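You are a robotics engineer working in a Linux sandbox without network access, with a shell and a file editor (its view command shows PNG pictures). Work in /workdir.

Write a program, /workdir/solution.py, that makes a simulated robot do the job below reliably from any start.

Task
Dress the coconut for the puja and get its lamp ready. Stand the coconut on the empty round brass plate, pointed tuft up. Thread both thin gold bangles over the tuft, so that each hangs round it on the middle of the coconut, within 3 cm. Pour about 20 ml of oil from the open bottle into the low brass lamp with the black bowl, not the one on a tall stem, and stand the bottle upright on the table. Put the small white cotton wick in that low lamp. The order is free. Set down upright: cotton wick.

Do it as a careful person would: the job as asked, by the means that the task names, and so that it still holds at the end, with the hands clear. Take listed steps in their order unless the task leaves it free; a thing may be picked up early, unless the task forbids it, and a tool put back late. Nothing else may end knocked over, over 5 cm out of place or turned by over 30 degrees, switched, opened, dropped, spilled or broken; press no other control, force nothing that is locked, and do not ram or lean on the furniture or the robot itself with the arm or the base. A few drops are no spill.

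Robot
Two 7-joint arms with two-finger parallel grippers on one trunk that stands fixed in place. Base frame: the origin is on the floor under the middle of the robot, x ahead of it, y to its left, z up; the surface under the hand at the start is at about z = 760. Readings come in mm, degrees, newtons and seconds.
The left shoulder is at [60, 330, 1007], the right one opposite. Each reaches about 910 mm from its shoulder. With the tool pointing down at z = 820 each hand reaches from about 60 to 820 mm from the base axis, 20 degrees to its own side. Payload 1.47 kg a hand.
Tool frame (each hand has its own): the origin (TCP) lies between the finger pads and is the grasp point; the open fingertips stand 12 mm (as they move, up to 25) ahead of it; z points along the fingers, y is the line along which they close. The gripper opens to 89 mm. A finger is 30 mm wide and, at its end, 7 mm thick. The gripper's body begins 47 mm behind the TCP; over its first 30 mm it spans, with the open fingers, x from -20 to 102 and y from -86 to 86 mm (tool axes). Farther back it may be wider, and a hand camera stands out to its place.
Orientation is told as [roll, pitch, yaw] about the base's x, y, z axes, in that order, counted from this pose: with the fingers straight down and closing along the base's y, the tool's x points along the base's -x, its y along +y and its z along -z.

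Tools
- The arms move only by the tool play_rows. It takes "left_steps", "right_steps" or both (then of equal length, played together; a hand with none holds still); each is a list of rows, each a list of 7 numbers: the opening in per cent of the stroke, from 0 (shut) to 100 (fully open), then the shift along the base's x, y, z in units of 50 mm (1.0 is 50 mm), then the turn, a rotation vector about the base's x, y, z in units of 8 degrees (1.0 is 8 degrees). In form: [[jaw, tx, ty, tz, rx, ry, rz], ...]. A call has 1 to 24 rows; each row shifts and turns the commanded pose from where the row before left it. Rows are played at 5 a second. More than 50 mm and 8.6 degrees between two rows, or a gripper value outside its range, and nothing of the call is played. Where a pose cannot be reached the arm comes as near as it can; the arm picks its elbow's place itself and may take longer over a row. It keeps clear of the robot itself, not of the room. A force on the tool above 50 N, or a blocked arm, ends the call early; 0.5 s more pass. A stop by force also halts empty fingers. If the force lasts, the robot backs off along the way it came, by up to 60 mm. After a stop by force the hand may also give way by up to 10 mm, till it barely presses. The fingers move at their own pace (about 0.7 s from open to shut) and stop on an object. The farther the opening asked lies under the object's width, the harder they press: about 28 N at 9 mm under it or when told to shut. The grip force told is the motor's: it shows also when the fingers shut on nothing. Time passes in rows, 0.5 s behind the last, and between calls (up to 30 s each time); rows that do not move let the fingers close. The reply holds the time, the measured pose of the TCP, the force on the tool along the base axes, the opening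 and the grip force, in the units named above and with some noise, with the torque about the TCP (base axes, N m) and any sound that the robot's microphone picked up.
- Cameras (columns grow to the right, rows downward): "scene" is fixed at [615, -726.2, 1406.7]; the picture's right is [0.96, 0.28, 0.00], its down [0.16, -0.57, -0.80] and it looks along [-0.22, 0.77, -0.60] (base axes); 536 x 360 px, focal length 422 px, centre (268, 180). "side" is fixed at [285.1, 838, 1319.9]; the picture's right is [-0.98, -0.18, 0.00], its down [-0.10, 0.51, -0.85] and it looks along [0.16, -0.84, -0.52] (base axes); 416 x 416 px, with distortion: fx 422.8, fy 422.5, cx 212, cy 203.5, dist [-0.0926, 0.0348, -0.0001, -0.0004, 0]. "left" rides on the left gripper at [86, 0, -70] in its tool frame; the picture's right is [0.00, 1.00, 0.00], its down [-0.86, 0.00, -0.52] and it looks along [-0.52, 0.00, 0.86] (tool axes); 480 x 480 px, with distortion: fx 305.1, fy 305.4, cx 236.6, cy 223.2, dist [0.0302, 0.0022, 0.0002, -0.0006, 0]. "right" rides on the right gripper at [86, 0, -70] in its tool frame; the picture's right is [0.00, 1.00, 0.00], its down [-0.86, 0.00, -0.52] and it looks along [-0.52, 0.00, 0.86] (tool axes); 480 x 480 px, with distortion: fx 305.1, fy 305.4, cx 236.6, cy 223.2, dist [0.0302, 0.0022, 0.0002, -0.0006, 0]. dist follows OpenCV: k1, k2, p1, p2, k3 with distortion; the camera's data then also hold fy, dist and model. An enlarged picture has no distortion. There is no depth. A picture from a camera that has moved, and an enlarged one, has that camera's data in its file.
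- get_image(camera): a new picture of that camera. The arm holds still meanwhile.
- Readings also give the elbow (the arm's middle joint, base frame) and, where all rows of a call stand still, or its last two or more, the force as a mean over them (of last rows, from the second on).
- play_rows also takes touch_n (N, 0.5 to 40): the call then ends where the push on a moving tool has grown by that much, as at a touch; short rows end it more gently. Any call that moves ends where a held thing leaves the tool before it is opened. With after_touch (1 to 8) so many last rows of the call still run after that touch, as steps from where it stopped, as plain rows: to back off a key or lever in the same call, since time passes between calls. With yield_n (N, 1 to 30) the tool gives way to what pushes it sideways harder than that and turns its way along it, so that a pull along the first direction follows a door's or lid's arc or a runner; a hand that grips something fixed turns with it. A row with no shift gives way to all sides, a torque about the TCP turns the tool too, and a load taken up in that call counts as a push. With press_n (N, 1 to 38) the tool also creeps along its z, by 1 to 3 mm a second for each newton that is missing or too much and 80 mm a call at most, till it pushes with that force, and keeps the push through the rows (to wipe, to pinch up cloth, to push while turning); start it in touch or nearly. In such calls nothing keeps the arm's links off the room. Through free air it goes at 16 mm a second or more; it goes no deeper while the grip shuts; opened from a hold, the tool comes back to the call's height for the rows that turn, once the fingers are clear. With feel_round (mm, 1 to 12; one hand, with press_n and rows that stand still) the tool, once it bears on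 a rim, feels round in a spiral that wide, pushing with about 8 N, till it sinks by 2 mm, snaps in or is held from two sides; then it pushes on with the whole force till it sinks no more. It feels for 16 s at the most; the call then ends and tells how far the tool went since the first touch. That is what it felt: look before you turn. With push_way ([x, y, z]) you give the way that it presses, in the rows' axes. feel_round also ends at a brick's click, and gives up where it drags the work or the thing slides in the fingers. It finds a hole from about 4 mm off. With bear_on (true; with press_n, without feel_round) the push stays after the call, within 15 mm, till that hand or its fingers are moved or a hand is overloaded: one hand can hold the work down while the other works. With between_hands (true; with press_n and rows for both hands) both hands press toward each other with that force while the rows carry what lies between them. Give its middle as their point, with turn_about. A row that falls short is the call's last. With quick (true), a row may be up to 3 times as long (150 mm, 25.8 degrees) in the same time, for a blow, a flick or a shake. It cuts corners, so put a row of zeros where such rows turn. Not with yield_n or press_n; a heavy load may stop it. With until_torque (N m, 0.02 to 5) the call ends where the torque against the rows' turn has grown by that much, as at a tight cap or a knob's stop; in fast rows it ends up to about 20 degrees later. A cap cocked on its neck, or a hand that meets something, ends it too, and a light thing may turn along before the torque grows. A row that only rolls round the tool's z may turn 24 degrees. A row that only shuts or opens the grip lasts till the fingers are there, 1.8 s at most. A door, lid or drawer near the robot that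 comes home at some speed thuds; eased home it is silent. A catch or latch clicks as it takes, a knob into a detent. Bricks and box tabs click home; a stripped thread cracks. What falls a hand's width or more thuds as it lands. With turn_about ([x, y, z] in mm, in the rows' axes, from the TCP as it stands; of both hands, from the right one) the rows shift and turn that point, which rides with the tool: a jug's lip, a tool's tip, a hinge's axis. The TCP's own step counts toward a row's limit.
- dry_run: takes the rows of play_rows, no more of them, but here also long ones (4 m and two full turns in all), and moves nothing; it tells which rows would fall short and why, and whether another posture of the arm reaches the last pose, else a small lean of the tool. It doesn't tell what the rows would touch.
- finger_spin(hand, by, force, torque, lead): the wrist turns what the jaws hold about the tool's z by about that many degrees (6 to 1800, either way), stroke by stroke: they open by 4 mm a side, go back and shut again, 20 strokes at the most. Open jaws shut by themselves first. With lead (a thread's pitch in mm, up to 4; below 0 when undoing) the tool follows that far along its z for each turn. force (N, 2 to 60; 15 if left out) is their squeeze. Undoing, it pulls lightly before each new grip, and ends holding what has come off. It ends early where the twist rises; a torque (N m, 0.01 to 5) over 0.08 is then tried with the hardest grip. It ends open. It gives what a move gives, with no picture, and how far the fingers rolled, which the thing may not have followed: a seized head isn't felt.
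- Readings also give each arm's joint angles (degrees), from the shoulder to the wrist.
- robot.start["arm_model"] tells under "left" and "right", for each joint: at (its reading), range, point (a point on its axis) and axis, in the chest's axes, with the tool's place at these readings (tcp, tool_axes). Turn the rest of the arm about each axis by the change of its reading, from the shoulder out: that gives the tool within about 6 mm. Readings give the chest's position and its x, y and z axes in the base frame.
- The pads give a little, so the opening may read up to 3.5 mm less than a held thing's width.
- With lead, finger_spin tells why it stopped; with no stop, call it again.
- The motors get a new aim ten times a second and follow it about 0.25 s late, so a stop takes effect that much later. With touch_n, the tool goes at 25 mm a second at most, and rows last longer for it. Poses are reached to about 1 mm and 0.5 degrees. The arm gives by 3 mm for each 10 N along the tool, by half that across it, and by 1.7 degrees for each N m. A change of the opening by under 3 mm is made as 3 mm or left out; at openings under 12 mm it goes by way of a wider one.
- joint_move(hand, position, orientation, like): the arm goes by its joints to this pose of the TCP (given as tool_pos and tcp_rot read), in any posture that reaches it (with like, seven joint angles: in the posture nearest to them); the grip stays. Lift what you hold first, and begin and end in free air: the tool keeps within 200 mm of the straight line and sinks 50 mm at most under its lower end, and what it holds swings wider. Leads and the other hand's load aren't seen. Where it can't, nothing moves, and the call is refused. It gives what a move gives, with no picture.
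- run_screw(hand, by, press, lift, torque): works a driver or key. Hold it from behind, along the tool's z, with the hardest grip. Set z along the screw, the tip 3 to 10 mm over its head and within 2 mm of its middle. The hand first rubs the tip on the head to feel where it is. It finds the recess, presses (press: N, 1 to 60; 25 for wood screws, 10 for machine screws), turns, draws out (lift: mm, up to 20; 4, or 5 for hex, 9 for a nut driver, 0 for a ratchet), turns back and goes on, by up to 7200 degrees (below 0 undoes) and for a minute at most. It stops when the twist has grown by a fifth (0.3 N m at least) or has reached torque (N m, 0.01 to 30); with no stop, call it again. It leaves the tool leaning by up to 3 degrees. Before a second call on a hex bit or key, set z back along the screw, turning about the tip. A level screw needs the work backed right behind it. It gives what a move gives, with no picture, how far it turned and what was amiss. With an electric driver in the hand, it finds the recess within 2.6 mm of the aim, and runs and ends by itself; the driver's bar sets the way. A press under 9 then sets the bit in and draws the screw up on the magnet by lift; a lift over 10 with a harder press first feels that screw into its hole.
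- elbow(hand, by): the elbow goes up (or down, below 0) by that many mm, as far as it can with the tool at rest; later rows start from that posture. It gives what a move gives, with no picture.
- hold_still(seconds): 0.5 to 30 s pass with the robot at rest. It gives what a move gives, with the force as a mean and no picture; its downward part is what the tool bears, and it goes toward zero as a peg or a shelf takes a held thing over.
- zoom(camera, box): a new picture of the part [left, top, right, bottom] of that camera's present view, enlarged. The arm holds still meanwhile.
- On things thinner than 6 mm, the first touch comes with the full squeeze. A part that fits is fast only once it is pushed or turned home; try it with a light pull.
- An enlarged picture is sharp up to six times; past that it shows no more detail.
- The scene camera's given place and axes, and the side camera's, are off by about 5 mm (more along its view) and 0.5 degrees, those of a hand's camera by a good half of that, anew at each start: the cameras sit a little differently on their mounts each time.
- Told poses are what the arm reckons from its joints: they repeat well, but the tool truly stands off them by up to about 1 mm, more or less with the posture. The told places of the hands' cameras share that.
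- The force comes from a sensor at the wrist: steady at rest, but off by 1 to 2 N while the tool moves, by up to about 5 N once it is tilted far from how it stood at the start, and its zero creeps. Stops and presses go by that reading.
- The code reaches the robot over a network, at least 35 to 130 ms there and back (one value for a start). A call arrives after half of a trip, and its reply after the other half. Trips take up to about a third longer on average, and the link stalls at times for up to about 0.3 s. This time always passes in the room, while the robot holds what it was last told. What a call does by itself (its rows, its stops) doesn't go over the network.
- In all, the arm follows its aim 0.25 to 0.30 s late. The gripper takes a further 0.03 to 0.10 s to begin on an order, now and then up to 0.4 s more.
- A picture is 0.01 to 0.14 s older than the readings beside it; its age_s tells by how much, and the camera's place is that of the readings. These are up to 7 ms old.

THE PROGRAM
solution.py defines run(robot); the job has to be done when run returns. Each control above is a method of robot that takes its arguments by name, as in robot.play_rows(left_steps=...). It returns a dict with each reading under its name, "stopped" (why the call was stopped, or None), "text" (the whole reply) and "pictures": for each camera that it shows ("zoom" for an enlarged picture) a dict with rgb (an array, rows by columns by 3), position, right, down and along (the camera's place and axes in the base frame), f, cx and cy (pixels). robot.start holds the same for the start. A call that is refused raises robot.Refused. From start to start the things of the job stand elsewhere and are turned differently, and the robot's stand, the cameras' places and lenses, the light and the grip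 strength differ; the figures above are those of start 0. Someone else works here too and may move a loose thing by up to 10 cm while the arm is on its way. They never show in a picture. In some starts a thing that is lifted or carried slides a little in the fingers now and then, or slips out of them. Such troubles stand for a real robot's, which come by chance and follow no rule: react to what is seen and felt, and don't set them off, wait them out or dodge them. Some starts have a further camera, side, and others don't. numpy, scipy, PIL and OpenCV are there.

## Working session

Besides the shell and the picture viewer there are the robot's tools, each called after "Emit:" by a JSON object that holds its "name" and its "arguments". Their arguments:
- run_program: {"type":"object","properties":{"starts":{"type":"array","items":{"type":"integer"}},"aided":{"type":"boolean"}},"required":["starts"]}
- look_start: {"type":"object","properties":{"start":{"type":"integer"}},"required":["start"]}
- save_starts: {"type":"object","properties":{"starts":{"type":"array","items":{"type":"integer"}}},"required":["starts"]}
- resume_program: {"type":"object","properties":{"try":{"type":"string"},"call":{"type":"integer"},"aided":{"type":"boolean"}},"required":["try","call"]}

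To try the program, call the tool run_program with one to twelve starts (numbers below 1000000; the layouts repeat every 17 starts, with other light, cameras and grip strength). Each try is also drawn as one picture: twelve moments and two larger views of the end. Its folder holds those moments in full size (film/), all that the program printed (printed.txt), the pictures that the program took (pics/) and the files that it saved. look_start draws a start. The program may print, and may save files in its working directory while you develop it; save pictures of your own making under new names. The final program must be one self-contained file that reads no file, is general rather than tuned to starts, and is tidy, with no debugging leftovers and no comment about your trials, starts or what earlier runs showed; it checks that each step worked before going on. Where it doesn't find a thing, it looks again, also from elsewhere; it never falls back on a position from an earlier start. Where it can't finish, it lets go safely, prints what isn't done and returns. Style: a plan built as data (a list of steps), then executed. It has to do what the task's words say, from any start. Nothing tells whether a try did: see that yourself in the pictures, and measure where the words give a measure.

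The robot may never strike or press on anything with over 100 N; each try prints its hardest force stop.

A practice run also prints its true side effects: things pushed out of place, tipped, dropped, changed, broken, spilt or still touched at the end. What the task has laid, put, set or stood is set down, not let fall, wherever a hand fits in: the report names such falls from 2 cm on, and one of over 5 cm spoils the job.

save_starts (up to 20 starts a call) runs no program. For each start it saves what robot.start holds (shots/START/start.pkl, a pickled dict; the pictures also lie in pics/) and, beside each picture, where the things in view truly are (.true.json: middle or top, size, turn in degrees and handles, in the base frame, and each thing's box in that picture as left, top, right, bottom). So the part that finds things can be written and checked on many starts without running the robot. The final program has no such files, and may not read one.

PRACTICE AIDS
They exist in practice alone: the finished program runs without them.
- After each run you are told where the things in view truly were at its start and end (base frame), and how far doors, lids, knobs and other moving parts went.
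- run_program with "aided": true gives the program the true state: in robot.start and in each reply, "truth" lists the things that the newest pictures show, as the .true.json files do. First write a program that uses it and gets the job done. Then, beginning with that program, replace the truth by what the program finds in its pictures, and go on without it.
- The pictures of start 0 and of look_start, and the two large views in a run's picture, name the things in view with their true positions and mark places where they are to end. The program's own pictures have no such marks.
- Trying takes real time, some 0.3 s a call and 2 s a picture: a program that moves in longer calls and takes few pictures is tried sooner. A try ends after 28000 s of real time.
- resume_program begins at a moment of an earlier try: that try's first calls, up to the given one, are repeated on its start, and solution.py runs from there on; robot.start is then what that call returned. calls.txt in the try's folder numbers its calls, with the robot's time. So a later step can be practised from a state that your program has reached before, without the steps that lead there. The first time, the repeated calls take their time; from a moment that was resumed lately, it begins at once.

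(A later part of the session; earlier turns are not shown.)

Emit:
{"name": "run_program", "arguments": {"starts": [124,125,126,127,128,129,130,131,132,133,134,135]}}

```text
start 124: the program ran to its end; ended at 373 s after 288 calls; force stops 0; side effects: none; picture: runs/036_start124/film.png
truly, at the start (base frame, mm): coconut middle [530.0, 150.0, 838.0], turned -90.0 degrees; brass flower plate middle [495.0, -20.0, 769.0], turned -90.0 degrees; gold bangle middle [385.0, 322.0, 762.0], turned -148.0 degrees; gold bangle middle [393.0, -233.0, 762.0], turned -64.0 degrees; lamp oil bottle middle [409.0, -338.0, 834.0], turned 100.0 degrees; low brass lamp middle [534.0, -200.0, 781.0], turned -90.0 degrees; puja table top [720.0, 0.0, 760.0], turned -90.0 degrees; cotton wick middle [463.0, 230.0, 774.0], turned -7.0 degrees; kubera lamp top [540.0, -200.0, 782.0], turned -90.0 degrees; oil bottle cap middle [600.0, -420.0, 767.0], turned -90.0 degrees; rubber key tag middle [711.0, -3.0, 783.0], turned to -0.0 degrees (shut 0.0, open 100.0); rose petal middle [677.0, 310.0, 766.0], turned 96.0 degrees; rose petal middle [649.0, 347.0, 766.0], turned 66.0 degrees; rose petal middle [673.0, 335.0, 766.0], turned -100.0 degrees; dimple key middle [733.0, 18.0, 768.0], turned -5.0 degrees; rose petal middle [704.0, 301.0, 766.0], turned -33.0 degrees
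truly, at the end (base frame, mm): coconut middle [493.0, -21.0, 842.0], turned -91.0 degrees; brass flower plate middle [495.0, -20.0, 769.0], turned -90.0 degrees; gold bangle middle [489.0, -20.0, 878.0], turned -115.0 degrees; gold bangle middle [494.0, -21.0, 874.0], turned -95.0 degrees; lamp oil bottle middle [412.0, -337.0, 834.0], turned 95.0 degrees; low brass lamp middle [534.0, -200.0, 781.0], turned -90.0 degrees; puja table top [720.0, 0.0, 760.0], turned -90.0 degrees; cotton wick middle [540.0, -200.0, 796.0], turned -60.0 degrees; kubera lamp top [540.0, -200.0, 782.0], turned -90.0 degrees
truly, parts that move: rubber key tag turns from 0 (shut) to 100 (open) degrees: -0 at the start, -0 to -0 on the way, -0 at the end; large split ring turns from 0 (shut) to 110 (open) degrees: -0 at the start, -0 to -0 on the way, -0 at the end; medallion turns from 0 (shut) to 100 (open) degrees: 0 at the start, 0 to 0 on the way, 0 at the end
All steps are done.

start 125: the program ran to its end; ended at 436 s after 321 calls; force stops 0; side effects: none; picture: runs/036_start125/film.png
truly, at the start (base frame, mm): coconut middle [580.0, 200.0, 838.0], turned -90.0 degrees; brass flower plate middle [545.0, 30.0, 769.0], turned -90.0 degrees; gold bangle middle [440.0, 211.0, 762.0], turned -8.0 degrees; gold bangle middle [421.0, -221.0, 762.0], turned -96.0 degrees; lamp oil bottle middle [431.0, -437.0, 834.0], turned 156.0 degrees; low brass lamp middle [534.0, -165.0, 781.0], turned -167.0 degrees; puja table top [770.0, 50.0, 760.0], turned -90.0 degrees; cotton wick middle [538.0, 370.0, 774.0], turned -144.0 degrees; kubera lamp top [535.0, -171.0, 782.0], turned -167.0 degrees
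truly, at the end (base frame, mm): coconut middle [544.0, 36.0, 842.0], turned -90.0 degrees; brass flower plate middle [545.0, 30.0, 769.0], turned -90.0 degrees; gold bangle middle [542.0, 39.0, 878.0], turned 14.0 degrees; gold bangle middle [543.0, 37.0, 874.0], turned 72.0 degrees; lamp oil bottle middle [431.0, -438.0, 834.0], turned 161.0 degrees; low brass lamp middle [534.0, -165.0, 781.0], turned -167.0 degrees; puja table top [770.0, 50.0, 760.0], turned -90.0 degrees; cotton wick middle [538.0, -167.0, 796.0], turned 125.0 degrees; kubera lamp top [535.0, -171.0, 782.0], turned -167.0 degrees
truly, parts that move: rubber key tag turns from 0 (shut) to 100 (open) degrees: -0 at the start, -0 to -0 on the way, -0 at the end; large split ring turns from 0 (shut) to 110 (open) degrees: -0 at the start, -0 to -0 on the way, -0 at the end; medallion turns from 0 (shut) to 100 (open) degrees: 0 at the start, 0 to 0 on the way, 0 at the end
thread the first bangle: stopped in row 9 (right hand): the held thing left the tool; the commanded pose is now the measured one
All steps are done.

start 126: the program ran to its end; ended at 382 s after 310 calls; force stops 0; side effects: none; picture: runs/036_start126/film.png
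truly, at the start (base frame, mm): coconut middle [578.0, 129.0, 838.0], turned 84.0 degrees; brass flower plate middle [545.0, -70.0, 769.0], turned -90.0 degrees; gold bangle middle [428.0, 198.0, 762.0], turned 52.0 degrees; gold bangle middle [559.0, -330.0, 762.0], turned 108.0 degrees; lamp oil bottle middle [441.0, -512.0, 834.0], turned 55.0 degrees; low brass lamp middle [425.0, -350.0, 781.0], turned -39.0 degrees; puja table top [770.0, -50.0, 760.0], turned -90.0 degrees; cotton wick middle [499.0, 258.0, 774.0], turned -173.0 degrees; kubera lamp top [429.0, -345.0, 782.0], turned -39.0 degrees; cash box lock middle [702.0, 505.0, 826.0], turned to 0.0 degrees (shut 0.0, open 90.0); cash box lid middle [746.0, 505.0, 840.0], turned to -0.0 degrees (shut 0.0, open 105.0); cash box middle [745.0, 505.0, 790.0], turned -90.0 degrees
truly, at the end (base frame, mm): coconut middle [549.0, -68.0, 842.0], turned 86.0 degrees; brass flower plate middle [545.0, -70.0, 769.0], turned -90.0 degrees; gold bangle middle [549.0, -64.0, 874.0], turned 86.0 degrees; gold bangle middle [547.0, -70.0, 879.0], turned 44.0 degrees; lamp oil bottle middle [440.0, -513.0, 834.0], turned 55.0 degrees; low brass lamp middle [425.0, -350.0, 781.0], turned -39.0 degrees; puja table top [770.0, -50.0, 760.0], turned -90.0 degrees; cotton wick middle [431.0, -346.0, 796.0], turned 92.0 degrees; kubera lamp top [429.0, -345.0, 782.0], turned -39.0 degrees
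truly, parts that move: cash box lock turns from 0 (shut) to 90 (open) degrees: 0 at the start, 0 to 0 on the way, 0 at the end; cash box lid turns from 0 (shut) to 105 (open) degrees: -0 at the start, -0 to -0 on the way, -0 at the end; rubber key tag turns from 0 (shut) to 100 (open) degrees: -0 at the start, -0 to -0 on the way, -0 at the end; large split ring turns from 0 (shut) to 110 (open) degrees: -0 at the start, -0 to -0 on the way, -0 at the end; medallion turns from 0 (shut) to 100 (open) degrees: 0 at the start, 0 to 0 on the way, 0 at the end; locker door turns from 0 (shut) to 120 (open) degrees: 0 at the start, 0 to 0 on the way, 0 at the end
All steps are done.

start 127: the program ran to its end; ended at 367 s after 292 calls; force stops 0; side effects: none; picture: runs/036_start127/film.png
truly, at the start (base frame, mm): coconut middle [530.0, 200.0, 838.0], turned -90.0 degrees; brass flower plate middle [495.0, 30.0, 769.0], turned -90.0 degrees; gold bangle middle [375.0, 254.0, 762.0], turned 126.0 degrees; gold bangle middle [382.0, -275.0, 762.0], turned -59.0 degrees; lamp oil bottle middle [576.0, -306.0, 834.0], turned -74.0 degrees; low brass lamp middle [389.0, -161.0, 781.0], turned 7.0 degrees; puja table top [720.0, 50.0, 760.0], turned -90.0 degrees; cotton wick middle [520.0, 377.0, 774.0], turned 144.0 degrees; kubera lamp top [388.0, -155.0, 782.0], turned 7.0 degrees
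truly, at the end (base frame, mm): coconut middle [495.0, 30.0, 842.0], turned -89.0 degrees; brass flower plate middle [495.0, 30.0, 769.0], turned -90.0 degrees; gold bangle middle [491.0, 32.0, 878.0], turned 158.0 degrees; gold bangle middle [494.0, 28.0, 874.0], turned -91.0 degrees; lamp oil bottle middle [580.0, -307.0, 834.0], turned -74.0 degrees; low brass lamp middle [389.0, -161.0, 781.0], turned 7.0 degrees; puja table top [720.0, 50.0, 760.0], turned -90.0 degrees; cotton wick middle [390.0, -154.0, 796.0], turned 89.0 degrees; kubera lamp top [388.0, -155.0, 782.0], turned 7.0 degrees; oil bottle cap middle [600.0, -370.0, 767.0], turned -90.0 degrees
truly, parts that move: locker door turns from 0 (shut) to 120 (open) degrees: 0 at the start, 0 to 0 on the way, 0 at the end; rubber key tag turns from 0 (shut) to 100 (open) degrees: -0 at the start, -0 to -0 on the way, -0 at the end; large split ring turns from 0 (shut) to 110 (open) degrees: -0 at the start, -0 to -0 on the way, -0 at the end; medallion turns from 0 (shut) to 100 (open) degrees: 0 at the start, 0 to 0 on the way, 0 at the end; cash box lock turns from 0 (shut) to 90 (open) degrees: 0 at the start, 0 to 0 on the way, 0 at the end
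All steps are done.

start 128: the program ran to its end; ended at 406 s after 317 calls; force stops 0; side effects: none; picture: runs/036_start128/film.png
truly, at the start (base frame, mm): coconut middle [512.0, 159.0, 838.0], turned -61.0 degrees; brass flower plate middle [595.0, -20.0, 769.0], turned -90.0 degrees; gold bangle middle [466.0, 330.0, 762.0], turned 35.0 degrees; gold bangle middle [438.0, -100.0, 762.0], turned 92.0 degrees; lamp oil bottle middle [469.0, -322.0, 834.0], turned 138.0 degrees; low brass lamp middle [592.0, -410.0, 781.0], turned -39.0 degrees; puja table top [820.0, 0.0, 760.0], turned -90.0 degrees; cotton wick middle [653.0, 458.0, 774.0], turned -18.0 degrees; kubera lamp top [596.0, -405.0, 782.0], turned -39.0 degrees
truly, at the end (base frame, mm): coconut middle [594.0, -21.0, 842.0], turned -60.0 degrees; brass flower plate middle [595.0, -20.0, 769.0], turned -90.0 degrees; gold bangle middle [593.0, -20.0, 874.0], turned 71.0 degrees; gold bangle middle [593.0, -24.0, 878.0], turned 79.0 degrees; lamp oil bottle middle [471.0, -323.0, 834.0], turned 136.0 degrees; low brass lamp middle [592.0, -410.0, 781.0], turned -39.0 degrees; puja table top [820.0, 0.0, 760.0], turned -90.0 degrees; cotton wick middle [598.0, -408.0, 796.0], turned -85.0 degrees; kubera lamp top [596.0, -405.0, 782.0], turned -39.0 degrees
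truly, parts that move: locker door turns from 0 (shut) to 120 (open) degrees: 0 at the start, 0 to 0 on the way, 0 at the end; rubber key tag turns from 0 (shut) to 100 (open) degrees: -0 at the start, -0 to -0 on the way, -0 at the end; large split ring turns from 0 (shut) to 110 (open) degrees: -0 at the start, -0 to -0 on the way, -0 at the end; medallion turns from 0 (shut) to 100 (open) degrees: 0 at the start, 0 to 0 on the way, 0 at the end; cash box lock turns from 0 (shut) to 90 (open) degrees: 0 at the start, 0 to 0 on the way, 0 at the end; cash box lid turns from 0 (shut) to 105 (open) degrees: -0 at the start, -0 to -0 on the way, -0 at the end
stand the coconut on the plate: the coconut is not where it was
All steps are done.

start 129: the program ran to its end; ended at 370 s after 307 calls; force stops 0; side effects: none; picture: runs/036_start129/film.png
truly, at the start (base frame, mm): coconut middle [571.0, 185.0, 838.0], turned 4.0 degrees; brass flower plate middle [545.0, -20.0, 769.0], turned -90.0 degrees; gold bangle middle [435.0, 140.0, 762.0], turned 30.0 degrees; gold bangle middle [473.0, -179.0, 762.0], turned 19.0 degrees; lamp oil bottle middle [541.0, -448.0, 834.0], turned -106.0 degrees; low brass lamp middle [561.0, -342.0, 781.0], turned 151.0 degrees; puja table top [770.0, 0.0, 760.0], turned -90.0 degrees; cotton wick middle [499.0, 328.0, 774.0], turned 13.0 degrees; kubera lamp top [558.0, -347.0, 782.0], turned 151.0 degrees
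truly, at the end (base frame, mm): coconut middle [547.0, -16.0, 842.0], turned 2.0 degrees; brass flower plate middle [545.0, -20.0, 769.0], turned -90.0 degrees; gold bangle middle [548.0, -13.0, 878.0], turned 50.0 degrees; gold bangle middle [547.0, -17.0, 874.0], turned -14.0 degrees; lamp oil bottle middle [541.0, -447.0, 834.0], turned -105.0 degrees; low brass lamp middle [561.0, -342.0, 781.0], turned 151.0 degrees; puja table top [770.0, 0.0, 760.0], turned -90.0 degrees; cotton wick middle [561.0, -345.0, 796.0], turned -33.0 degrees; kubera lamp top [558.0, -347.0, 782.0], turned 151.0 degrees
truly, parts that move: locker door turns from 0 (shut) to 120 (open) degrees: 0 at the start, 0 to 0 on the way, 0 at the end; rubber key tag turns from 0 (shut) to 100 (open) degrees: -0 at the start, -0 to -0 on the way, -0 at the end; large split ring turns from 0 (shut) to 110 (open) degrees: -0 at the start, -0 to -0 on the way, -0 at the end; medallion turns from 0 (shut) to 100 (open) degrees: 0 at the start, 0 to 0 on the way, 0 at the end
All steps are done.

start 130: the program ran to its end; ended at 454 s after 343 calls; force stops 0; side effects: none; picture: runs/036_start130/film.png
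truly, at the start (base frame, mm): coconut middle [581.0, 327.0, 838.0], turned 166.0 degrees; brass flower plate middle [595.0, 30.0, 769.0], turned -90.0 degrees; gold bangle middle [447.0, 241.0, 762.0], turned 25.0 degrees; gold bangle middle [456.0, -187.0, 762.0], turned -52.0 degrees; lamp oil bottle middle [622.0, -279.0, 834.0], turned 44.0 degrees; low brass lamp middle [562.0, -141.0, 781.0], turned -173.0 degrees; puja table top [820.0, 50.0, 760.0], turned -90.0 degrees; cotton wick middle [646.0, 421.0, 774.0], turned -119.0 degrees; kubera lamp top [563.0, -147.0, 782.0], turned -173.0 degrees
truly, at the end (base frame, mm): coconut middle [600.0, 26.0, 842.0], turned 166.0 degrees; brass flower plate middle [595.0, 30.0, 769.0], turned -90.0 degrees; gold bangle middle [596.0, 27.0, 874.0], turned 46.0 degrees; gold bangle middle [595.0, 25.0, 878.0], turned -76.0 degrees; lamp oil bottle middle [623.0, -280.0, 834.0], turned 44.0 degrees; low brass lamp middle [562.0, -141.0, 781.0], turned -173.0 degrees; puja table top [820.0, 50.0, 760.0], turned -90.0 degrees; cotton wick middle [565.0, -146.0, 796.0], turned -83.0 degrees; kubera lamp top [563.0, -147.0, 782.0], turned -173.0 degrees
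truly, parts that move: locker door turns from 0 (shut) to 120 (open) degrees: 0 at the start, 0 to 0 on the way, 0 at the end; rubber key tag turns from 0 (shut) to 100 (open) degrees: -0 at the start, -0 to -0 on the way, -0 at the end; large split ring turns from 0 (shut) to 110 (open) degrees: -0 at the start, -0 to -0 on the way, -0 at the end; medallion turns from 0 (shut) to 100 (open) degrees: 0 at the start, 0 to 0 on the way, 0 at the end
stand the wick in the lamp: the wick is not where it was
All steps are done.

start 131: the program ran to its end; ended at 367 s after 304 calls; force stops 0; side effects: none; picture: runs/036_start131/film.png
truly, at the start (base frame, mm): coconut middle [492.0, 145.0, 838.0], turned -12.0 degrees; brass flower plate middle [495.0, -20.0, 769.0], turned -90.0 degrees; gold bangle middle [363.0, 244.0, 762.0], turned 9.0 degrees; gold bangle middle [370.0, -262.0, 762.0], turned -7.0 degrees; lamp oil bottle middle [439.0, -348.0, 834.0], turned 136.0 degrees; low brass lamp middle [540.0, -179.0, 781.0], turned 66.0 degrees; puja table top [720.0, 0.0, 760.0], turned -90.0 degrees; cotton wick middle [339.0, 419.0, 774.0], turned -162.0 degrees; kubera lamp top [535.0, -177.0, 782.0], turned 66.0 degrees; oil bottle cap middle [600.0, -420.0, 767.0], turned -90.0 degrees; rubber key tag middle [711.0, -3.0, 783.0], turned to -0.0 degrees (shut 0.0, open 100.0)
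truly, at the end (base frame, mm): coconut middle [495.0, -16.0, 842.0], turned -13.0 degrees; brass flower plate middle [495.0, -20.0, 769.0], turned -90.0 degrees; gold bangle middle [494.0, -13.0, 878.0], turned 37.0 degrees; gold bangle middle [494.0, -17.0, 873.0], turned -40.0 degrees; lamp oil bottle middle [438.0, -347.0, 834.0], turned 137.0 degrees; low brass lamp middle [540.0, -179.0, 781.0], turned 66.0 degrees; puja table top [720.0, 0.0, 760.0], turned -90.0 degrees; cotton wick middle [536.0, -175.0, 796.0], turned 115.0 degrees; kubera lamp top [535.0, -177.0, 782.0], turned 66.0 degrees
truly, parts that move: rubber key tag turns from 0 (shut) to 100 (open) degrees: -0 at the start, -0 to -0 on the way, -0 at the end; large split ring turns from 0 (shut) to 110 (open) degrees: -0 at the start, -0 to -0 on the way, -0 at the end; medallion turns from 0 (shut) to 100 (open) degrees: 0 at the start, 0 to 0 on the way, 0 at the end; cash box lock turns from 0 (shut) to 90 (open) degrees: 0 at the start, 0 to 0 on the way, 0 at the end; cash box lid turns from 0 (shut) to 105 (open) degrees: -0 at the start, -0 to -0 on the way, -0 at the end
All steps are done.

start 132: the program ran to its end; ended at 373 s after 302 calls; force stops 0; side effects: none; picture: runs/036_start132/film.png
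truly, at the start (base frame, mm): coconut middle [580.0, 150.0, 838.0], turned -90.0 degrees; brass flower plate middle [545.0, -20.0, 769.0], turned -90.0 degrees; gold bangle middle [395.0, 114.0, 762.0], turned -146.0 degrees; gold bangle middle [440.0, -212.0, 762.0], turned -42.0 degrees; lamp oil bottle middle [510.0, -372.0, 834.0], turned 174.0 degrees; low brass lamp middle [562.0, -198.0, 781.0], turned 65.0 degrees; puja table top [770.0, 0.0, 760.0], turned -90.0 degrees; cotton wick middle [505.0, 306.0, 774.0], turned -19.0 degrees; kubera lamp top [557.0, -196.0, 782.0], turned 65.0 degrees; cash box lock middle [702.0, 555.0, 826.0], turned to 0.0 degrees (shut 0.0, open 90.0); cash box lid middle [746.0, 555.0, 840.0], turned to -0.0 degrees (shut 0.0, open 105.0)
truly, at the end (base frame, mm): coconut middle [544.0, -19.0, 842.0], turned -90.0 degrees; brass flower plate middle [545.0, -20.0, 769.0], turned -90.0 degrees; gold bangle middle [544.0, -19.0, 874.0], turned -142.0 degrees; gold bangle middle [542.0, -21.0, 877.0], turned -70.0 degrees; lamp oil bottle middle [511.0, -373.0, 834.0], turned 168.0 degrees; low brass lamp middle [562.0, -198.0, 781.0], turned 65.0 degrees; puja table top [770.0, 0.0, 760.0], turned -90.0 degrees; cotton wick middle [559.0, -196.0, 796.0], turned -64.0 degrees; kubera lamp top [557.0, -196.0, 782.0], turned 65.0 degrees
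truly, parts that move: cash box lock turns from 0 (shut) to 90 (open) degrees: 0 at the start, 0 to 0 on the way, 0 at the end; cash box lid turns from 0 (shut) to 105 (open) degrees: -0 at the start, -0 to -0 on the way, -0 at the end; rubber key tag turns from 0 (shut) to 100 (open) degrees: -0 at the start, -0 to -0 on the way, -0 at the end; large split ring turns from 0 (shut) to 110 (open) degrees: -0 at the start, -0 to -0 on the way, -0 at the end; medallion turns from 0 (shut) to 100 (open) degrees: 0 at the start, 0 to 0 on the way, 0 at the end
All steps are done.

start 133: the program ran to its end; ended at 391 s after 306 calls; force stops 0; side effects: none; picture: runs/036_start133/film.png
truly, at the start (base frame, mm): coconut middle [528.0, 364.0, 838.0], turned 90.0 degrees; brass flower plate middle [487.0, -9.0, 769.0], turned -180.0 degrees; gold bangle middle [346.0, 172.0, 762.0], turned 40.0 degrees; gold bangle middle [404.0, -273.0, 762.0], turned -125.0 degrees; lamp oil bottle middle [509.0, -377.0, 834.0], turned 79.0 degrees; low brass lamp middle [523.0, -246.0, 781.0], turned -83.0 degrees; puja table top [720.0, 0.0, 760.0], turned -90.0 degrees; cotton wick middle [390.0, 291.0, 774.0], turned 9.0 degrees; kubera lamp top [529.0, -245.0, 782.0], turned -83.0 degrees
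truly, at the end (base frame, mm): coconut middle [490.0, -10.0, 842.0], turned 92.0 degrees; brass flower plate middle [487.0, -9.0, 769.0], turned -180.0 degrees; gold bangle middle [487.0, -7.0, 879.0], turned 51.0 degrees; gold bangle middle [491.0, -12.0, 874.0], turned -156.0 degrees; lamp oil bottle middle [511.0, -379.0, 834.0], turned 77.0 degrees; low brass lamp middle [523.0, -246.0, 781.0], turned -83.0 degrees; puja table top [720.0, 0.0, 760.0], turned -90.0 degrees; cotton wick middle [529.0, -248.0, 796.0], turned -65.0 degrees; kubera lamp top [529.0, -245.0, 782.0], turned -83.0 degrees
truly, parts that move: locker door turns from 0 (shut) to 120 (open) degrees: 0 at the start, 0 to 0 on the way, 0 at the end; rubber key tag turns from 0 (shut) to 100 (open) degrees: -0 at the start, -0 to -0 on the way, -0 at the end; large split ring turns from 0 (shut) to 110 (open) degrees: -0 at the start, -0 to -0 on the way, -0 at the end; medallion turns from 0 (shut) to 100 (open) degrees: 0 at the start, 0 to 0 on the way, 0 at the end; cash box lock turns from 0 (shut) to 90 (open) degrees: 0 at the start, 0 to 0 on the way, 0 at the end; cash box lid turns from 0 (shut) to 105 (open) degrees: -0 at the start, -0 to -0 on the way, -0 at the end
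All steps are done.

start 134: the program ran to its end; ended at 396 s after 303 calls; force stops 0; side effects: none; picture: runs/036_start134/film.png
truly, at the start (base frame, mm): coconut middle [523.0, 276.0, 838.0], turned -83.0 degrees; brass flower plate middle [495.0, 30.0, 769.0], turned -90.0 degrees; gold bangle middle [383.0, 308.0, 762.0], turned 152.0 degrees; gold bangle middle [554.0, -186.0, 762.0], turned 8.0 degrees; lamp oil bottle middle [675.0, -369.0, 834.0], turned 0.0 degrees; low brass lamp middle [390.0, -239.0, 781.0], turned -66.0 degrees; puja table top [720.0, 50.0, 760.0], turned -90.0 degrees; cotton wick middle [373.0, 446.0, 774.0], turned 140.0 degrees; kubera lamp top [395.0, -237.0, 782.0], turned -66.0 degrees
truly, at the end (base frame, mm): coconut middle [495.0, 32.0, 842.0], turned -79.0 degrees; brass flower plate middle [495.0, 30.0, 769.0], turned -90.0 degrees; gold bangle middle [494.0, 34.0, 874.0], turned -175.0 degrees; gold bangle middle [492.0, 31.0, 878.0], turned -60.0 degrees; lamp oil bottle middle [675.0, -368.0, 834.0], turned 1.0 degrees; low brass lamp middle [390.0, -239.0, 781.0], turned -66.0 degrees; puja table top [720.0, 50.0, 760.0], turned -90.0 degrees; cotton wick middle [395.0, -234.0, 796.0], turned 48.0 degrees; kubera lamp top [395.0, -237.0, 782.0], turned -66.0 degrees; oil bottle cap middle [600.0, -370.0, 767.0], turned -90.0 degrees
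truly, parts that move: locker door turns from 0 (shut) to 120 (open) degrees: 0 at the start, 0 to 0 on the way, 0 at the end; right table drawer slides from 0 (shut) to 260 (open) mm: 0 at the start, 0 to 0 on the way, 0 at the end; rubber key tag turns from 0 (shut) to 100 (open) degrees: -0 at the start, -0.1 to -0 on the way, -0.1 at the end; large split ring turns from 0 (shut) to 110 (open) degrees: -0 at the start, -0 to -0 on the way, -0 at the end; left table drawer slides from 0 (shut) to 260 (open) mm: 0 at the start, 0 to 0 on the way, 0 at the end; medallion turns from 0 (shut) to 100 (open) degrees: 0 at the start, 0 to 0 on the way, 0 at the end; small split ring turns from 0 (shut) to 80 (open) degrees: -0 at the start, -0 to -0 on the way, -0 at the end; cash box lock turns from 0 (shut) to 90 (open) degrees: 0 at the start, 0 to 0 on the way, 0 at the end
All steps are done.

start 135: the program ran to its end; ended at 387 s after 298 calls; force stops 0; side effects: none; picture: runs/036_start135/film.png
truly, at the start (base frame, mm): coconut middle [580.0, 150.0, 838.0], turned -90.0 degrees; brass flower plate middle [545.0, -20.0, 769.0], turned -90.0 degrees; gold bangle middle [436.0, 227.0, 762.0], turned -46.0 degrees; gold bangle middle [497.0, -194.0, 762.0], turned -157.0 degrees; lamp oil bottle middle [461.0, -283.0, 834.0], turned -82.0 degrees; low brass lamp middle [640.0, -325.0, 781.0], turned -4.0 degrees; puja table top [770.0, 0.0, 760.0], turned -90.0 degrees; cotton wick middle [371.0, 398.0, 774.0], turned 175.0 degrees; kubera lamp top [640.0, -319.0, 782.0], turned -4.0 degrees; cash box lock middle [702.0, 555.0, 826.0], turned to 0.0 degrees (shut 0.0, open 90.0); oil bottle cap middle [650.0, -420.0, 767.0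], turned -90.0 degrees
truly, at the end (base frame, mm): coconut middle [549.0, -21.0, 842.0], turned -92.0 degrees; brass flower plate middle [545.0, -20.0, 769.0], turned -90.0 degrees; gold bangle middle [546.0, -19.0, 878.0], turned -18.0 degrees; gold bangle middle [547.0, -23.0, 874.0], turned 129.0 degrees; lamp oil bottle middle [461.0, -284.0, 834.0], turned -81.0 degrees; low brass lamp middle [640.0, -325.0, 781.0], turned -4.0 degrees; puja table top [770.0, 0.0, 760.0], turned -90.0 degrees; cotton wick middle [641.0, -319.0, 796.0], turned 81.0 degrees; kubera lamp top [640.0, -319.0, 782.0], turned -4.0 degrees
truly, parts that move: cash box lock turns from 0 (shut) to 90 (open) degrees: 0 at the start, 0 to 0 on the way, 0 at the end; locker door turns from 0 (shut) to 120 (open) degrees: 0 at the start, 0 to 0 on the way, 0 at the end; rubber key tag turns from 0 (shut) to 100 (open) degrees: -0 at the start, -0 to -0 on the way, -0 at the end; large split ring turns from 0 (shut) to 110 (open) degrees: -0 at the start, -0 to -0 on the way, -0 at the end; medallion turns from 0 (shut) to 100 (open) degrees: 0 at the start, 0 to 0 on the way, 0 at the end; cash box lid turns from 0 (shut) to 105 (open) degrees: -0 at the start, -0 to -0 on the way, -0 at the end
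All steps are done.
```

```bash
cd /workdir; grep ^poured runs/036_*/log.txt; wc -l src/*.py
```

```text
runs/036_start124/log.txt:poured 0.0 82
runs/036_start124/log.txt:poured 17.826578547257956 86.81555309593493
runs/036_start125/log.txt:poured 0.0 82
runs/036_start125/log.txt:poured 21.1337719328778 87.5906923944633
runs/036_start126/log.txt:poured 0.0 82
runs/036_start126/log.txt:poured 21.1337719328778 89.00615354087537
runs/036_start127/log.txt:poured 0.0 82
runs/036_start127/log.txt:poured 20.582573035274493 87.12153542098869
runs/036_start128/log.txt:poured 0.0 82
runs/036_start128/log.txt:poured 20.031374137671186 87.70702532132509
runs/036_start129/log.txt:poured 0.0 82
runs/036_start129/log.txt:poured 20.582573035274493 88.47436870531843
runs/036_start130/log.txt:poured 0.0 82
runs/036_start130/log.txt:poured 21.1337719328778 88.64395242141391
runs/036_start131/log.txt:poured 0.0 82
runs/036_start131/log.txt:poured 18.928976342464566 88.04146082432547
runs/036_start132/log.txt:poured 0.0 82
runs/036_start132/log.txt:poured 21.1337719328778 87.4404189382884
runs/036_start133/log.txt:poured 0.0 82
runs/036_start133/log.txt:poured 18.928976342464566 88.99849075707839
runs/036_start134/log.txt:poured 0.0 82
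runs/036_start134/log.txt:poured 21.72573493141688 87.77931582664715
runs/036_start135/log.txt:poured 0.0 82
runs/036_start135/log.txt:poured 21.1337719328778 87.83592524283685
   59 src/a_head.py
  131 src/b_see.py
  196 src/c_move.py
  137 src/d_scene.py
   33 src/dev.py
   48 src/e_gauge.py
  655 src/f_job.py
   33 src/g_run.py
 1292 total
```

```bash
cd /workdir; cp -r src src_036; sed -n 1,330p src/f_job.py
```

```text
# ---------------------------------------------------------------- the job

# Places to see the table from, as (x, y to the hand's own side, z, tilt); the hands rest at the first.
LOOKOUTS = [(400, 280, 1250, 37), (520, 480, 1180, 28), (520, 150, 1180, 28), (400, 330, 1110, 28)]
REST_POSTURE = [0, -60, 10, 145, 5, 57, 0]       # the joint angles there

BOTTLE_TILT, BOTTLE_GRIP, BOTTLE_TOP, BOTTLE_MOUTH = 65, 72, 148, 12.6
BOTTLE_HELD = 44                                 # a narrower grip has slid up to the bottle's neck
BOTTLE_BRINK = 82                                # tipped so far, it does not pour yet

# The coconut is too thick for one hand: it is cradled between the open fingers of both.
CRADLE_TILT, CRADLE_HEIGHT, CRADLE_OVER = 52, 45, 160
CRADLE_WIDE, CRADLE_NEAR, CRADLE_FORCE = 56, 33, 10
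CRADLE_CORNER = np.array([15.0, 0.0, 12.0])      # between the upper corners of the open fingertips
CRADLE_POSTURE = [0, 20, 0, 110, 60, 65, -125]   # joint angles with the elbow and the wrist high
BELLY, TUFT = 52, 105                            # the radius of the coconut's body; from its middle to its tip
TUFT_PINCH = np.array([-9.0, 0.0, 18.0])         # near the corner of the fingertips away from the camera
CENTRED = 18                                     # so near the plate's middle the coconut is well placed

PLATE_FLOOR, LAMP_FLOOR = 4, 22
BANGLE_SEAT, OVER_TUFT = 114, 174                # the heights at which a bangle rests, and passes over the tuft
PROP_RADIUS, PROP_TILT = 112, 25                 # how far from the plate's middle it is leant on the rim, how steeply
OFF_PLATE = 122                                  # so far from the plate's middle it lies flat on the table
HOOK_CORNER = np.array([15.0, 0.0, 25.0])        # the corner of the shut fingertips on the camera's side
WICK_GRIP = 37                                   # the tool's height over the foot of the wick it holds

# Carried things as balls (x, y, z, radius) in the tool frame.
LOADS = {"wick": [(0, 0, WICK_GRIP - 8, 9)], "bangle": [(*32 * way(turn)[:2], 16, 4) for turn in range(0, 360, 20)]}

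HELD_BOTTLE = MARKS["bottle"]._replace(off=[(5, 11.5), (16.5, 21)])
HUNG_BANGLE = Mark(BANGLE_SEAT + 2, "brass", (31.5, 34.5), "brass", [(18, 25)], 0.55)
OILED_WICK = Mark(5, "grey", (0, 7), "grey", [(10.5, 14)], 0.35)


class Job:
    def __init__(self, robot):
        self.body = Body(robot)
        self.scene = Scene()
        self.chance = np.random.default_rng(0)
        self.setbacks = 0      # of the step in hand
        self.oiled = False

    def ranked(self, options, cost):
        """The options, cheapest first; after a setback, others that are nearly as good get their turn."""
        return sorted(options, key=lambda option: cost(option) + 2 * self.setbacks * self.chance.random())

    # ------------------------------------------------ looking

    def watching(self, x, y, z, tilt):
        return {hand: Pose.placing(CAMERA, np.array([x, hand.side * y, z]), 0, tilt) for hand in self.body.hands}

    def withdraw(self, lookout=LOOKOUTS[0]):
        self.body.travel(self.watching(*lookout))
        for hand in self.body.hands:
            if hand.opening < STROKE:
                self.body.grip(hand, STROKE)

    def untangle(self):
        """Withdraw, and bring an arm that has wound itself up back to its plain posture."""
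        with suppress(Setback, self.body.robot.Refused):
            self.withdraw()
        for hand, pose in self.watching(*LOOKOUTS[0]).items():
            if hand.pose.at[2] > HIGH - 50 and np.abs(hand.read("joint angles") - REST_POSTURE).max() > 45:
                self.body.unfold(hand, pose, REST_POSTURE)

    def survey(self, *needed):
        """Look over the table, from further places until the needed things are seen."""
        views = []
        for lookout in LOOKOUTS:
            self.withdraw(lookout)
            views += [self.body.look(hand) for hand in self.body.hands]
            missing = set(needed) - self.scene.survey(views)
            if not missing:
                break
        if len(views) > 2:
            self.withdraw()
        ensure(not missing, f"could not find the {' and the '.join(sorted(missing))}")

    def confirm(self, view, kind, slack, mark=None):
        """The exact place of a thing that should still be about where it was last seen."""
        known, slack = self.scene[kind], slack + 1.5 * self.setbacks
        found = view.find(mark or MARKS[kind], known, slack + 4, sizes=NEAR_SIZES)
        dbg('confirm', kind, known.round(1), found[:1])
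        ensure(found and apart(found[0].at, known) < slack, f"the {kind} is not where it was")
        self.scene.note(kind, found[0].at)
        return found[0].at

    def from_above(self, hand, spot):
        """An enlarged view from straight over a place on the table."""
        self.body.travel({hand: Pose.placing(CAMERA, above(spot, TABLE + 345), hand.facing(spot), 22)})
        return self.body.look_closely(hand, spot + 40 * UP, 145)

    def inspect(self, hand, kind):
        return self.confirm(self.from_above(hand, self.scene[kind]), kind, 40)

    def roomiest(self, hand, at, opening, but, toward=None):
        """The pose, fingers down, that leaves a hand the most room at a point; best it faces a place, or straight on."""
        heading = hand.facing(at) if toward is None else near_heading(bearing(at, toward), hand.facing(at))

        def cost(pose):
            return self.scene.crowding([pose, pose.shifted(50 * UP)], opening, but) + abs(pose.heading - heading) / 60

        return self.ranked([Pose(at, hand.facing(at) + turn, 0) for turn in range(-150, 151, 10)], cost)[0]

    def close_in(self, hand, kind, pose):
        """Come down over a small thing with the fingers open, looking at it on the way."""
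        self.body.travel({hand: pose.at_height(HIGH)})
        place = self.confirm(self.body.look_closely(hand, self.scene[kind], 75), kind, 15)
        self.body.move({hand: pose._replace(at=above(place, TABLE + 75))}, speed=25)
        return self.confirm(self.body.look_closely(hand, place, 60), kind, 8)

    def carry_low(self, hand, goal, kind):
        """Bring a small thing over a goal, no higher than the things on the way require."""
        for z in np.arange(max(hand.pose.at[2], goal.at[2]) + 15, HIGH + 25, 10):
            path = [hand.pose.toward(goal, share).at_height(z) for share in np.linspace(0, 1, 30)]
            if self.scene.crowding(path, hand.read("width"), [kind], LOADS[kind]) < 2:
                break
        dbg('carry at', z)
        self.body.move({hand: hand.pose.at_height(hand.pose.at[2] + 12)}, speed=6)
        self.body.move({hand: path[0]}, speed=20)
        self.body.move({hand: path[-1]}, speed=30)

    # ------------------------------------------------ the oil

    def pour_oil(self, ml):
        self.survey("bottle", "lamp")
        body, hand = self.body, self.body.nearest(self.scene["lamp"])
        if not self.oiled:
            watcher = body.other(hand)
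            bottle, lamp = self.inspect(hand, "bottle"), self.inspect(hand, "lamp")
            grasp, heading = self.plan_pour(hand, bottle, lamp)
            body.travel({hand: self.before(grasp).at_height(HIGH), watcher: Gauge.stand(watcher, lamp)})
            gauge = Gauge(body, watcher, lamp)
            try:
                held_lip = self.take_bottle(hand, grasp)
                self.empty_into_lamp(hand, gauge, grasp, heading, held_lip, ml)
            finally:
                self.stand_bottle(hand, grasp)
        self.inspect(hand, "bottle")

    def see_bottle(self):
        self.survey("bottle")

    @staticmethod
    def before(grasp, share=1.0):
        return grasp.shifted(share * (40 * UP - 85 * way(grasp.heading)))

    @staticmethod
    def lip_in_hand(grasp, foot):
        """The pouring edge of an upright bottle that stands at `foot`, in the tool frame."""
        return grasp.axes.T @ (foot + BOTTLE_TOP * UP + BOTTLE_MOUTH * way(grasp.heading) - grasp.at)

    @staticmethod
    def tipped(lip, lamp, heading, angle):
        """The pose that tips the bottle by an angle, its lip as low over the lamp as its body allows."""
        back = np.interp(angle, [0, 30, 60], [60, 30, 8])
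        height = np.interp(angle, [0, 30, 60, 75, 90, 105], [208, 165, 112, 85, 68, 64])
        return Pose.placing(lip, lamp - back * way(heading) + height * UP, heading, BOTTLE_TILT - angle)

    def plan_pour(self, hand, bottle, lamp):
        """The grasp and the heading to pour along; both come from the side, where the wrist turns freely."""
        turns = [-hand.side * turn for turn in range(45, 121, 15)]
        grasps = [Pose(bottle + BOTTLE_GRIP * UP - 5 * way(heading), heading, BOTTLE_TILT)
                  for heading in hand.facing(bottle) + np.array(turns)]
        lip = self.lip_in_hand(grasps[0], bottle)
        pours = [[self.tipped(lip, lamp, hand.facing(lamp) + turn, angle) for angle in (0, 30, 60, 80, 100)]
                 for turn in turns]

        def cost(poses, spot, but):
            return (3 * self.scene.crowding(poses, STROKE, but) + max(strain(hand, pose) for pose in poses)
                    + abs(abs(poses[0].heading - hand.facing(spot)) - 60) / 10)

        options = [(cost([grasp, self.before(grasp)], bottle, ["bottle"]), grasp) for grasp in grasps]
        ways = [(cost(poses, lamp, ["bottle", "lamp"]), poses) for poses in pours]
        pairs = [(a + b, grasp, poses) for a, grasp in options for b, poses in ways]
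        for _, grasp, poses in self.ranked(pairs, lambda pair: pair[0])[:12]:
            dbg('pour plan', round(_, 1), grasp, poses[0].heading)
            before = self.before(grasp)
            if self.body.reaches({hand: [before.at_height(HIGH), before, grasp, grasp.shifted(60 * UP), *poses]}):
                return grasp, poses[0].heading
        raise Setback("found no way to hold the bottle over the lamp")

    def take_bottle(self, hand, grasp):
        """Grip and lift the bottle; returns a function that looks where its lip now is in the tool frame."""
        body = self.body
        body.move({hand: self.before(grasp)}, speed=25)
        for share in (0.6, 0.0):
            self.confirm(body.look(hand), "bottle", 14)
            body.move({hand: self.before(grasp, share)}, speed=10, touch_n=5)
        self.confirm(body.look(hand), "bottle", 12)
        ensure(BOTTLE_HELD < body.grip(hand, 0) < 54, "the fingers did not close on the bottle")
        camera, foot = body.look(hand).camera, grasp.at + 5 * way(grasp.heading) - BOTTLE_GRIP * UP

        def foot_by_collar():
            """Where the bottle would stand if the hand, with its camera, were back at the grasp."""
            view = body.look(hand)
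            view.camera = camera
            found = [seen for slid in range(-10, 31, 2) for seen in view.find(HELD_BOTTLE, foot - slid * UP, 16)[:1]]
            ensure(found and hand.read("width") > BOTTLE_HELD, "the bottle has slid down in the fingers")
            dbg('in hand', [(round(b.score, 2), (b.at - foot).round(1)) for b in [max(found, key=lambda s: s.score)]])
            return max(found, key=lambda seen: seen.score).at

        error = foot_by_collar() - foot
        body.move({hand: grasp.shifted(12 * UP)}, speed=6)
        return lambda: self.lip_in_hand(grasp, foot_by_collar() - error)

    def empty_into_lamp(self, hand, gauge, grasp, heading, held_lip, ml):
        body, lamp = self.body, self.scene["lamp"]
        body.move({hand: grasp.shifted(60 * UP)}, speed=15)
        body.move({hand: self.tipped(held_lip(), lamp, heading, 0)}, speed=25, spin=6)
        lip, angle = held_lip(), 0.0

        def tip(to, spin):
            nonlocal angle
            count = max(1, math.ceil(abs(to - angle) / spin))
            path = [self.tipped(lip, lamp, heading, angle + (to - angle) * share) for share in eased(count)]
            try:
                body.follow({hand: path})
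            finally:
                angle = BOTTLE_TILT - hand.pose.tilt
            ensure(hand.read("width") > BOTTLE_HELD, "the bottle has slid down in the fingers")

        try:
            for stage in (25, 50):
                tip(stage, 3.5)
                lip = held_lip()
            brink = BOTTLE_BRINK
            for _ in range(4):
                poured = gauge.read()
                dbg('poured', poured, brink)
                if poured > ml - 2.5:
                    self.oiled = True
                    return
                tip(brink, 2)
                flow, clock = 0.0, body.readings["t"]
                while poured + 0.9 * flow < ml and angle < 104:
                    tip(angle + (np.clip(0.2 * (1.4 - flow), -0.3, 0.25) if poured else 0.5), 2)
                    level = max(poured, gauge.read())
                    flow = 0.35 * flow + 0.65 * (level - poured) / (body.readings["t"] - clock)
                    poured, clock = level, body.readings["t"]
                    dbg('pour', clock, round(angle, 2), round(poured, 1), round(flow, 2))
                brink = angle - 2
                tip(angle - 12, 6)
                body.forces(2.0)
            raise Setback("the bottle gives too little oil")
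        finally:
            tip(0, 3.5)

    def stand_bottle(self, hand, grasp):
        """Put the bottle, if it is held, back where it stood, down to a touch, and back away."""
        body = self.body
        if hand.opening < STROKE and hand.read("width") > 15:
            if apart(hand.pose.at, grasp.at) > 10:
                over = grasp.shifted((60 if hand.read("width") > BOTTLE_HELD else 125) * UP)
                with suppress(Setback):
                    body.move({hand: hand.pose.at_height(max(over.at[2], hand.pose.at[2]))}, speed=15)
                    body.move({hand: over}, speed=25, spin=6)
            with suppress(Setback):
                body.feel_down(hand, hand.pose.at[2] - grasp.at[2] + 6, speed=2.5)
        body.grip(hand, STROKE)
        body.move({hand: self.before(hand.pose)}, speed=15)

    # ------------------------------------------------ the coconut

    @staticmethod
    def half_cradle(foot, heading, radius):
        """An open hand at a coconut that stands at `foot`, its fingertips at a radius from the coconut's axis."""
        return Pose.placing(CRADLE_CORNER, foot + CRADLE_HEIGHT * UP - radius * way(heading), heading, CRADLE_TILT)

    def cradle(self, foot, axis, radius):
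        return {hand: self.half_cradle(foot, axis - 90 - 90 * hand.side, radius) for hand in self.body.hands}

    def plan_cradle(self, start, end):
        """The line along which the hands hold the coconut between them; None if they do not both reach it."""
        def stands(axis):
            return [self.cradle(start + CRADLE_OVER * UP, axis, CRADLE_WIDE), self.cradle(start, axis, CRADLE_WIDE),
                    self.cradle(start, axis, 24), self.cradle(end, axis, 24), self.cradle(end, axis, CRADLE_WIDE),
                    self.cradle(end + CRADLE_OVER * UP, axis, CRADLE_WIDE)]

        def paths(axis):
            return {hand: [stand[hand] for stand in stands(axis)] for hand in self.body.hands}

        def cost(axis):
            return abs(axis - 90) / 10 + sum(2 * self.scene.crowding(path, STROKE, ["coconut", "plate"])
                                             + max(strain(hand, pose) for pose in path) / 3
                                             for hand, path in paths(axis).items())

        dbg('cradle', [(axis, round(cost(axis), 1)) for axis in range(50, 131, 10)])
        return next((axis for axis in self.ranked(range(50, 131, 5), cost)[:6] if self.body.reaches(paths(axis))), None)

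    def sink_beside_coconut(self, stands):
        """Bring the hands from over the coconut down beside its tuft, seeing at each stage that it is still there."""
        body = self.body
        body.travel({hand: pose.shifted(CRADLE_OVER * UP) for hand, pose in stands.items()})
        for height in (CRADLE_OVER - 15, CRADLE_OVER - 30, CRADLE_OVER - 45):
            known = self.scene["coconut"]
            ensure(any(body.look(hand).find(MARKS["coconut"]._replace(least=0.25), known, 22, 1.0, NEAR_SIZES)
                       for hand in stands), "the coconut is not where it was")
            body.move({hand: pose.shifted(height * UP) for hand, pose in stands.items()}, speed=15)

    def nudge_coconut(self, coconut, plate):
        """Slide the coconut toward the plate with the one hand that reaches it, low down so that it does not tip."""
        body, hand, far = self.body, self.body.nearest(coconut), 70
        aim = near_heading(bearing(coconut, plate), hand.facing(coconut))
        foot = coconut - 8 * UP

        def cost(heading):
            path = [self.half_cradle(foot, heading, radius) for radius in np.linspace(CRADLE_WIDE, 24 - far, 6)]
            load = [*path[0].axes.T @ (foot + 45 * UP - 32 * way(heading) - path[0].at), 45]
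            return (2 * self.scene.crowding(path, STROKE, ["coconut"], load) + strain(hand, path[0]) / 3
                    + abs(heading - aim) / 5)

        heading = self.ranked(aim + np.arange(-40, 41, 10), cost)[0]
        dbg('nudge', aim, heading, cost(heading))
        self.sink_beside_coconut({hand: self.half_cradle(coconut, heading, CRADLE_WIDE)})
        foot = self.confirm(body.look(hand), "coconut", 24) - 8 * UP
        body.move({hand: self.half_cradle(foot, heading, CRADLE_WIDE)}, speed=10, touch_n=5)
        try:
            body.move({hand: self.half_cradle(foot, heading, 24 - far)}, speed=4, touch_n=15)
        finally:
            self.let_go_of_coconut([hand])

    def let_go_of_coconut(self, hands):
        """Back away; sliding down a little frees the fingers, between which the coconut may be wedged."""
        for back, rise, speed in ((6, 0, 3), (4, -6, 2), (28, 6, 6)):
            self.body.move({hand: hand.pose.shifted(rise * UP - back * way(hand.pose.heading)) for hand in hands},
                           speed=speed)
        self.body.move({hand: hand.pose.at_height(HIGH) for hand in hands}, speed=25)

    def upright_coconut(self, hand):
```

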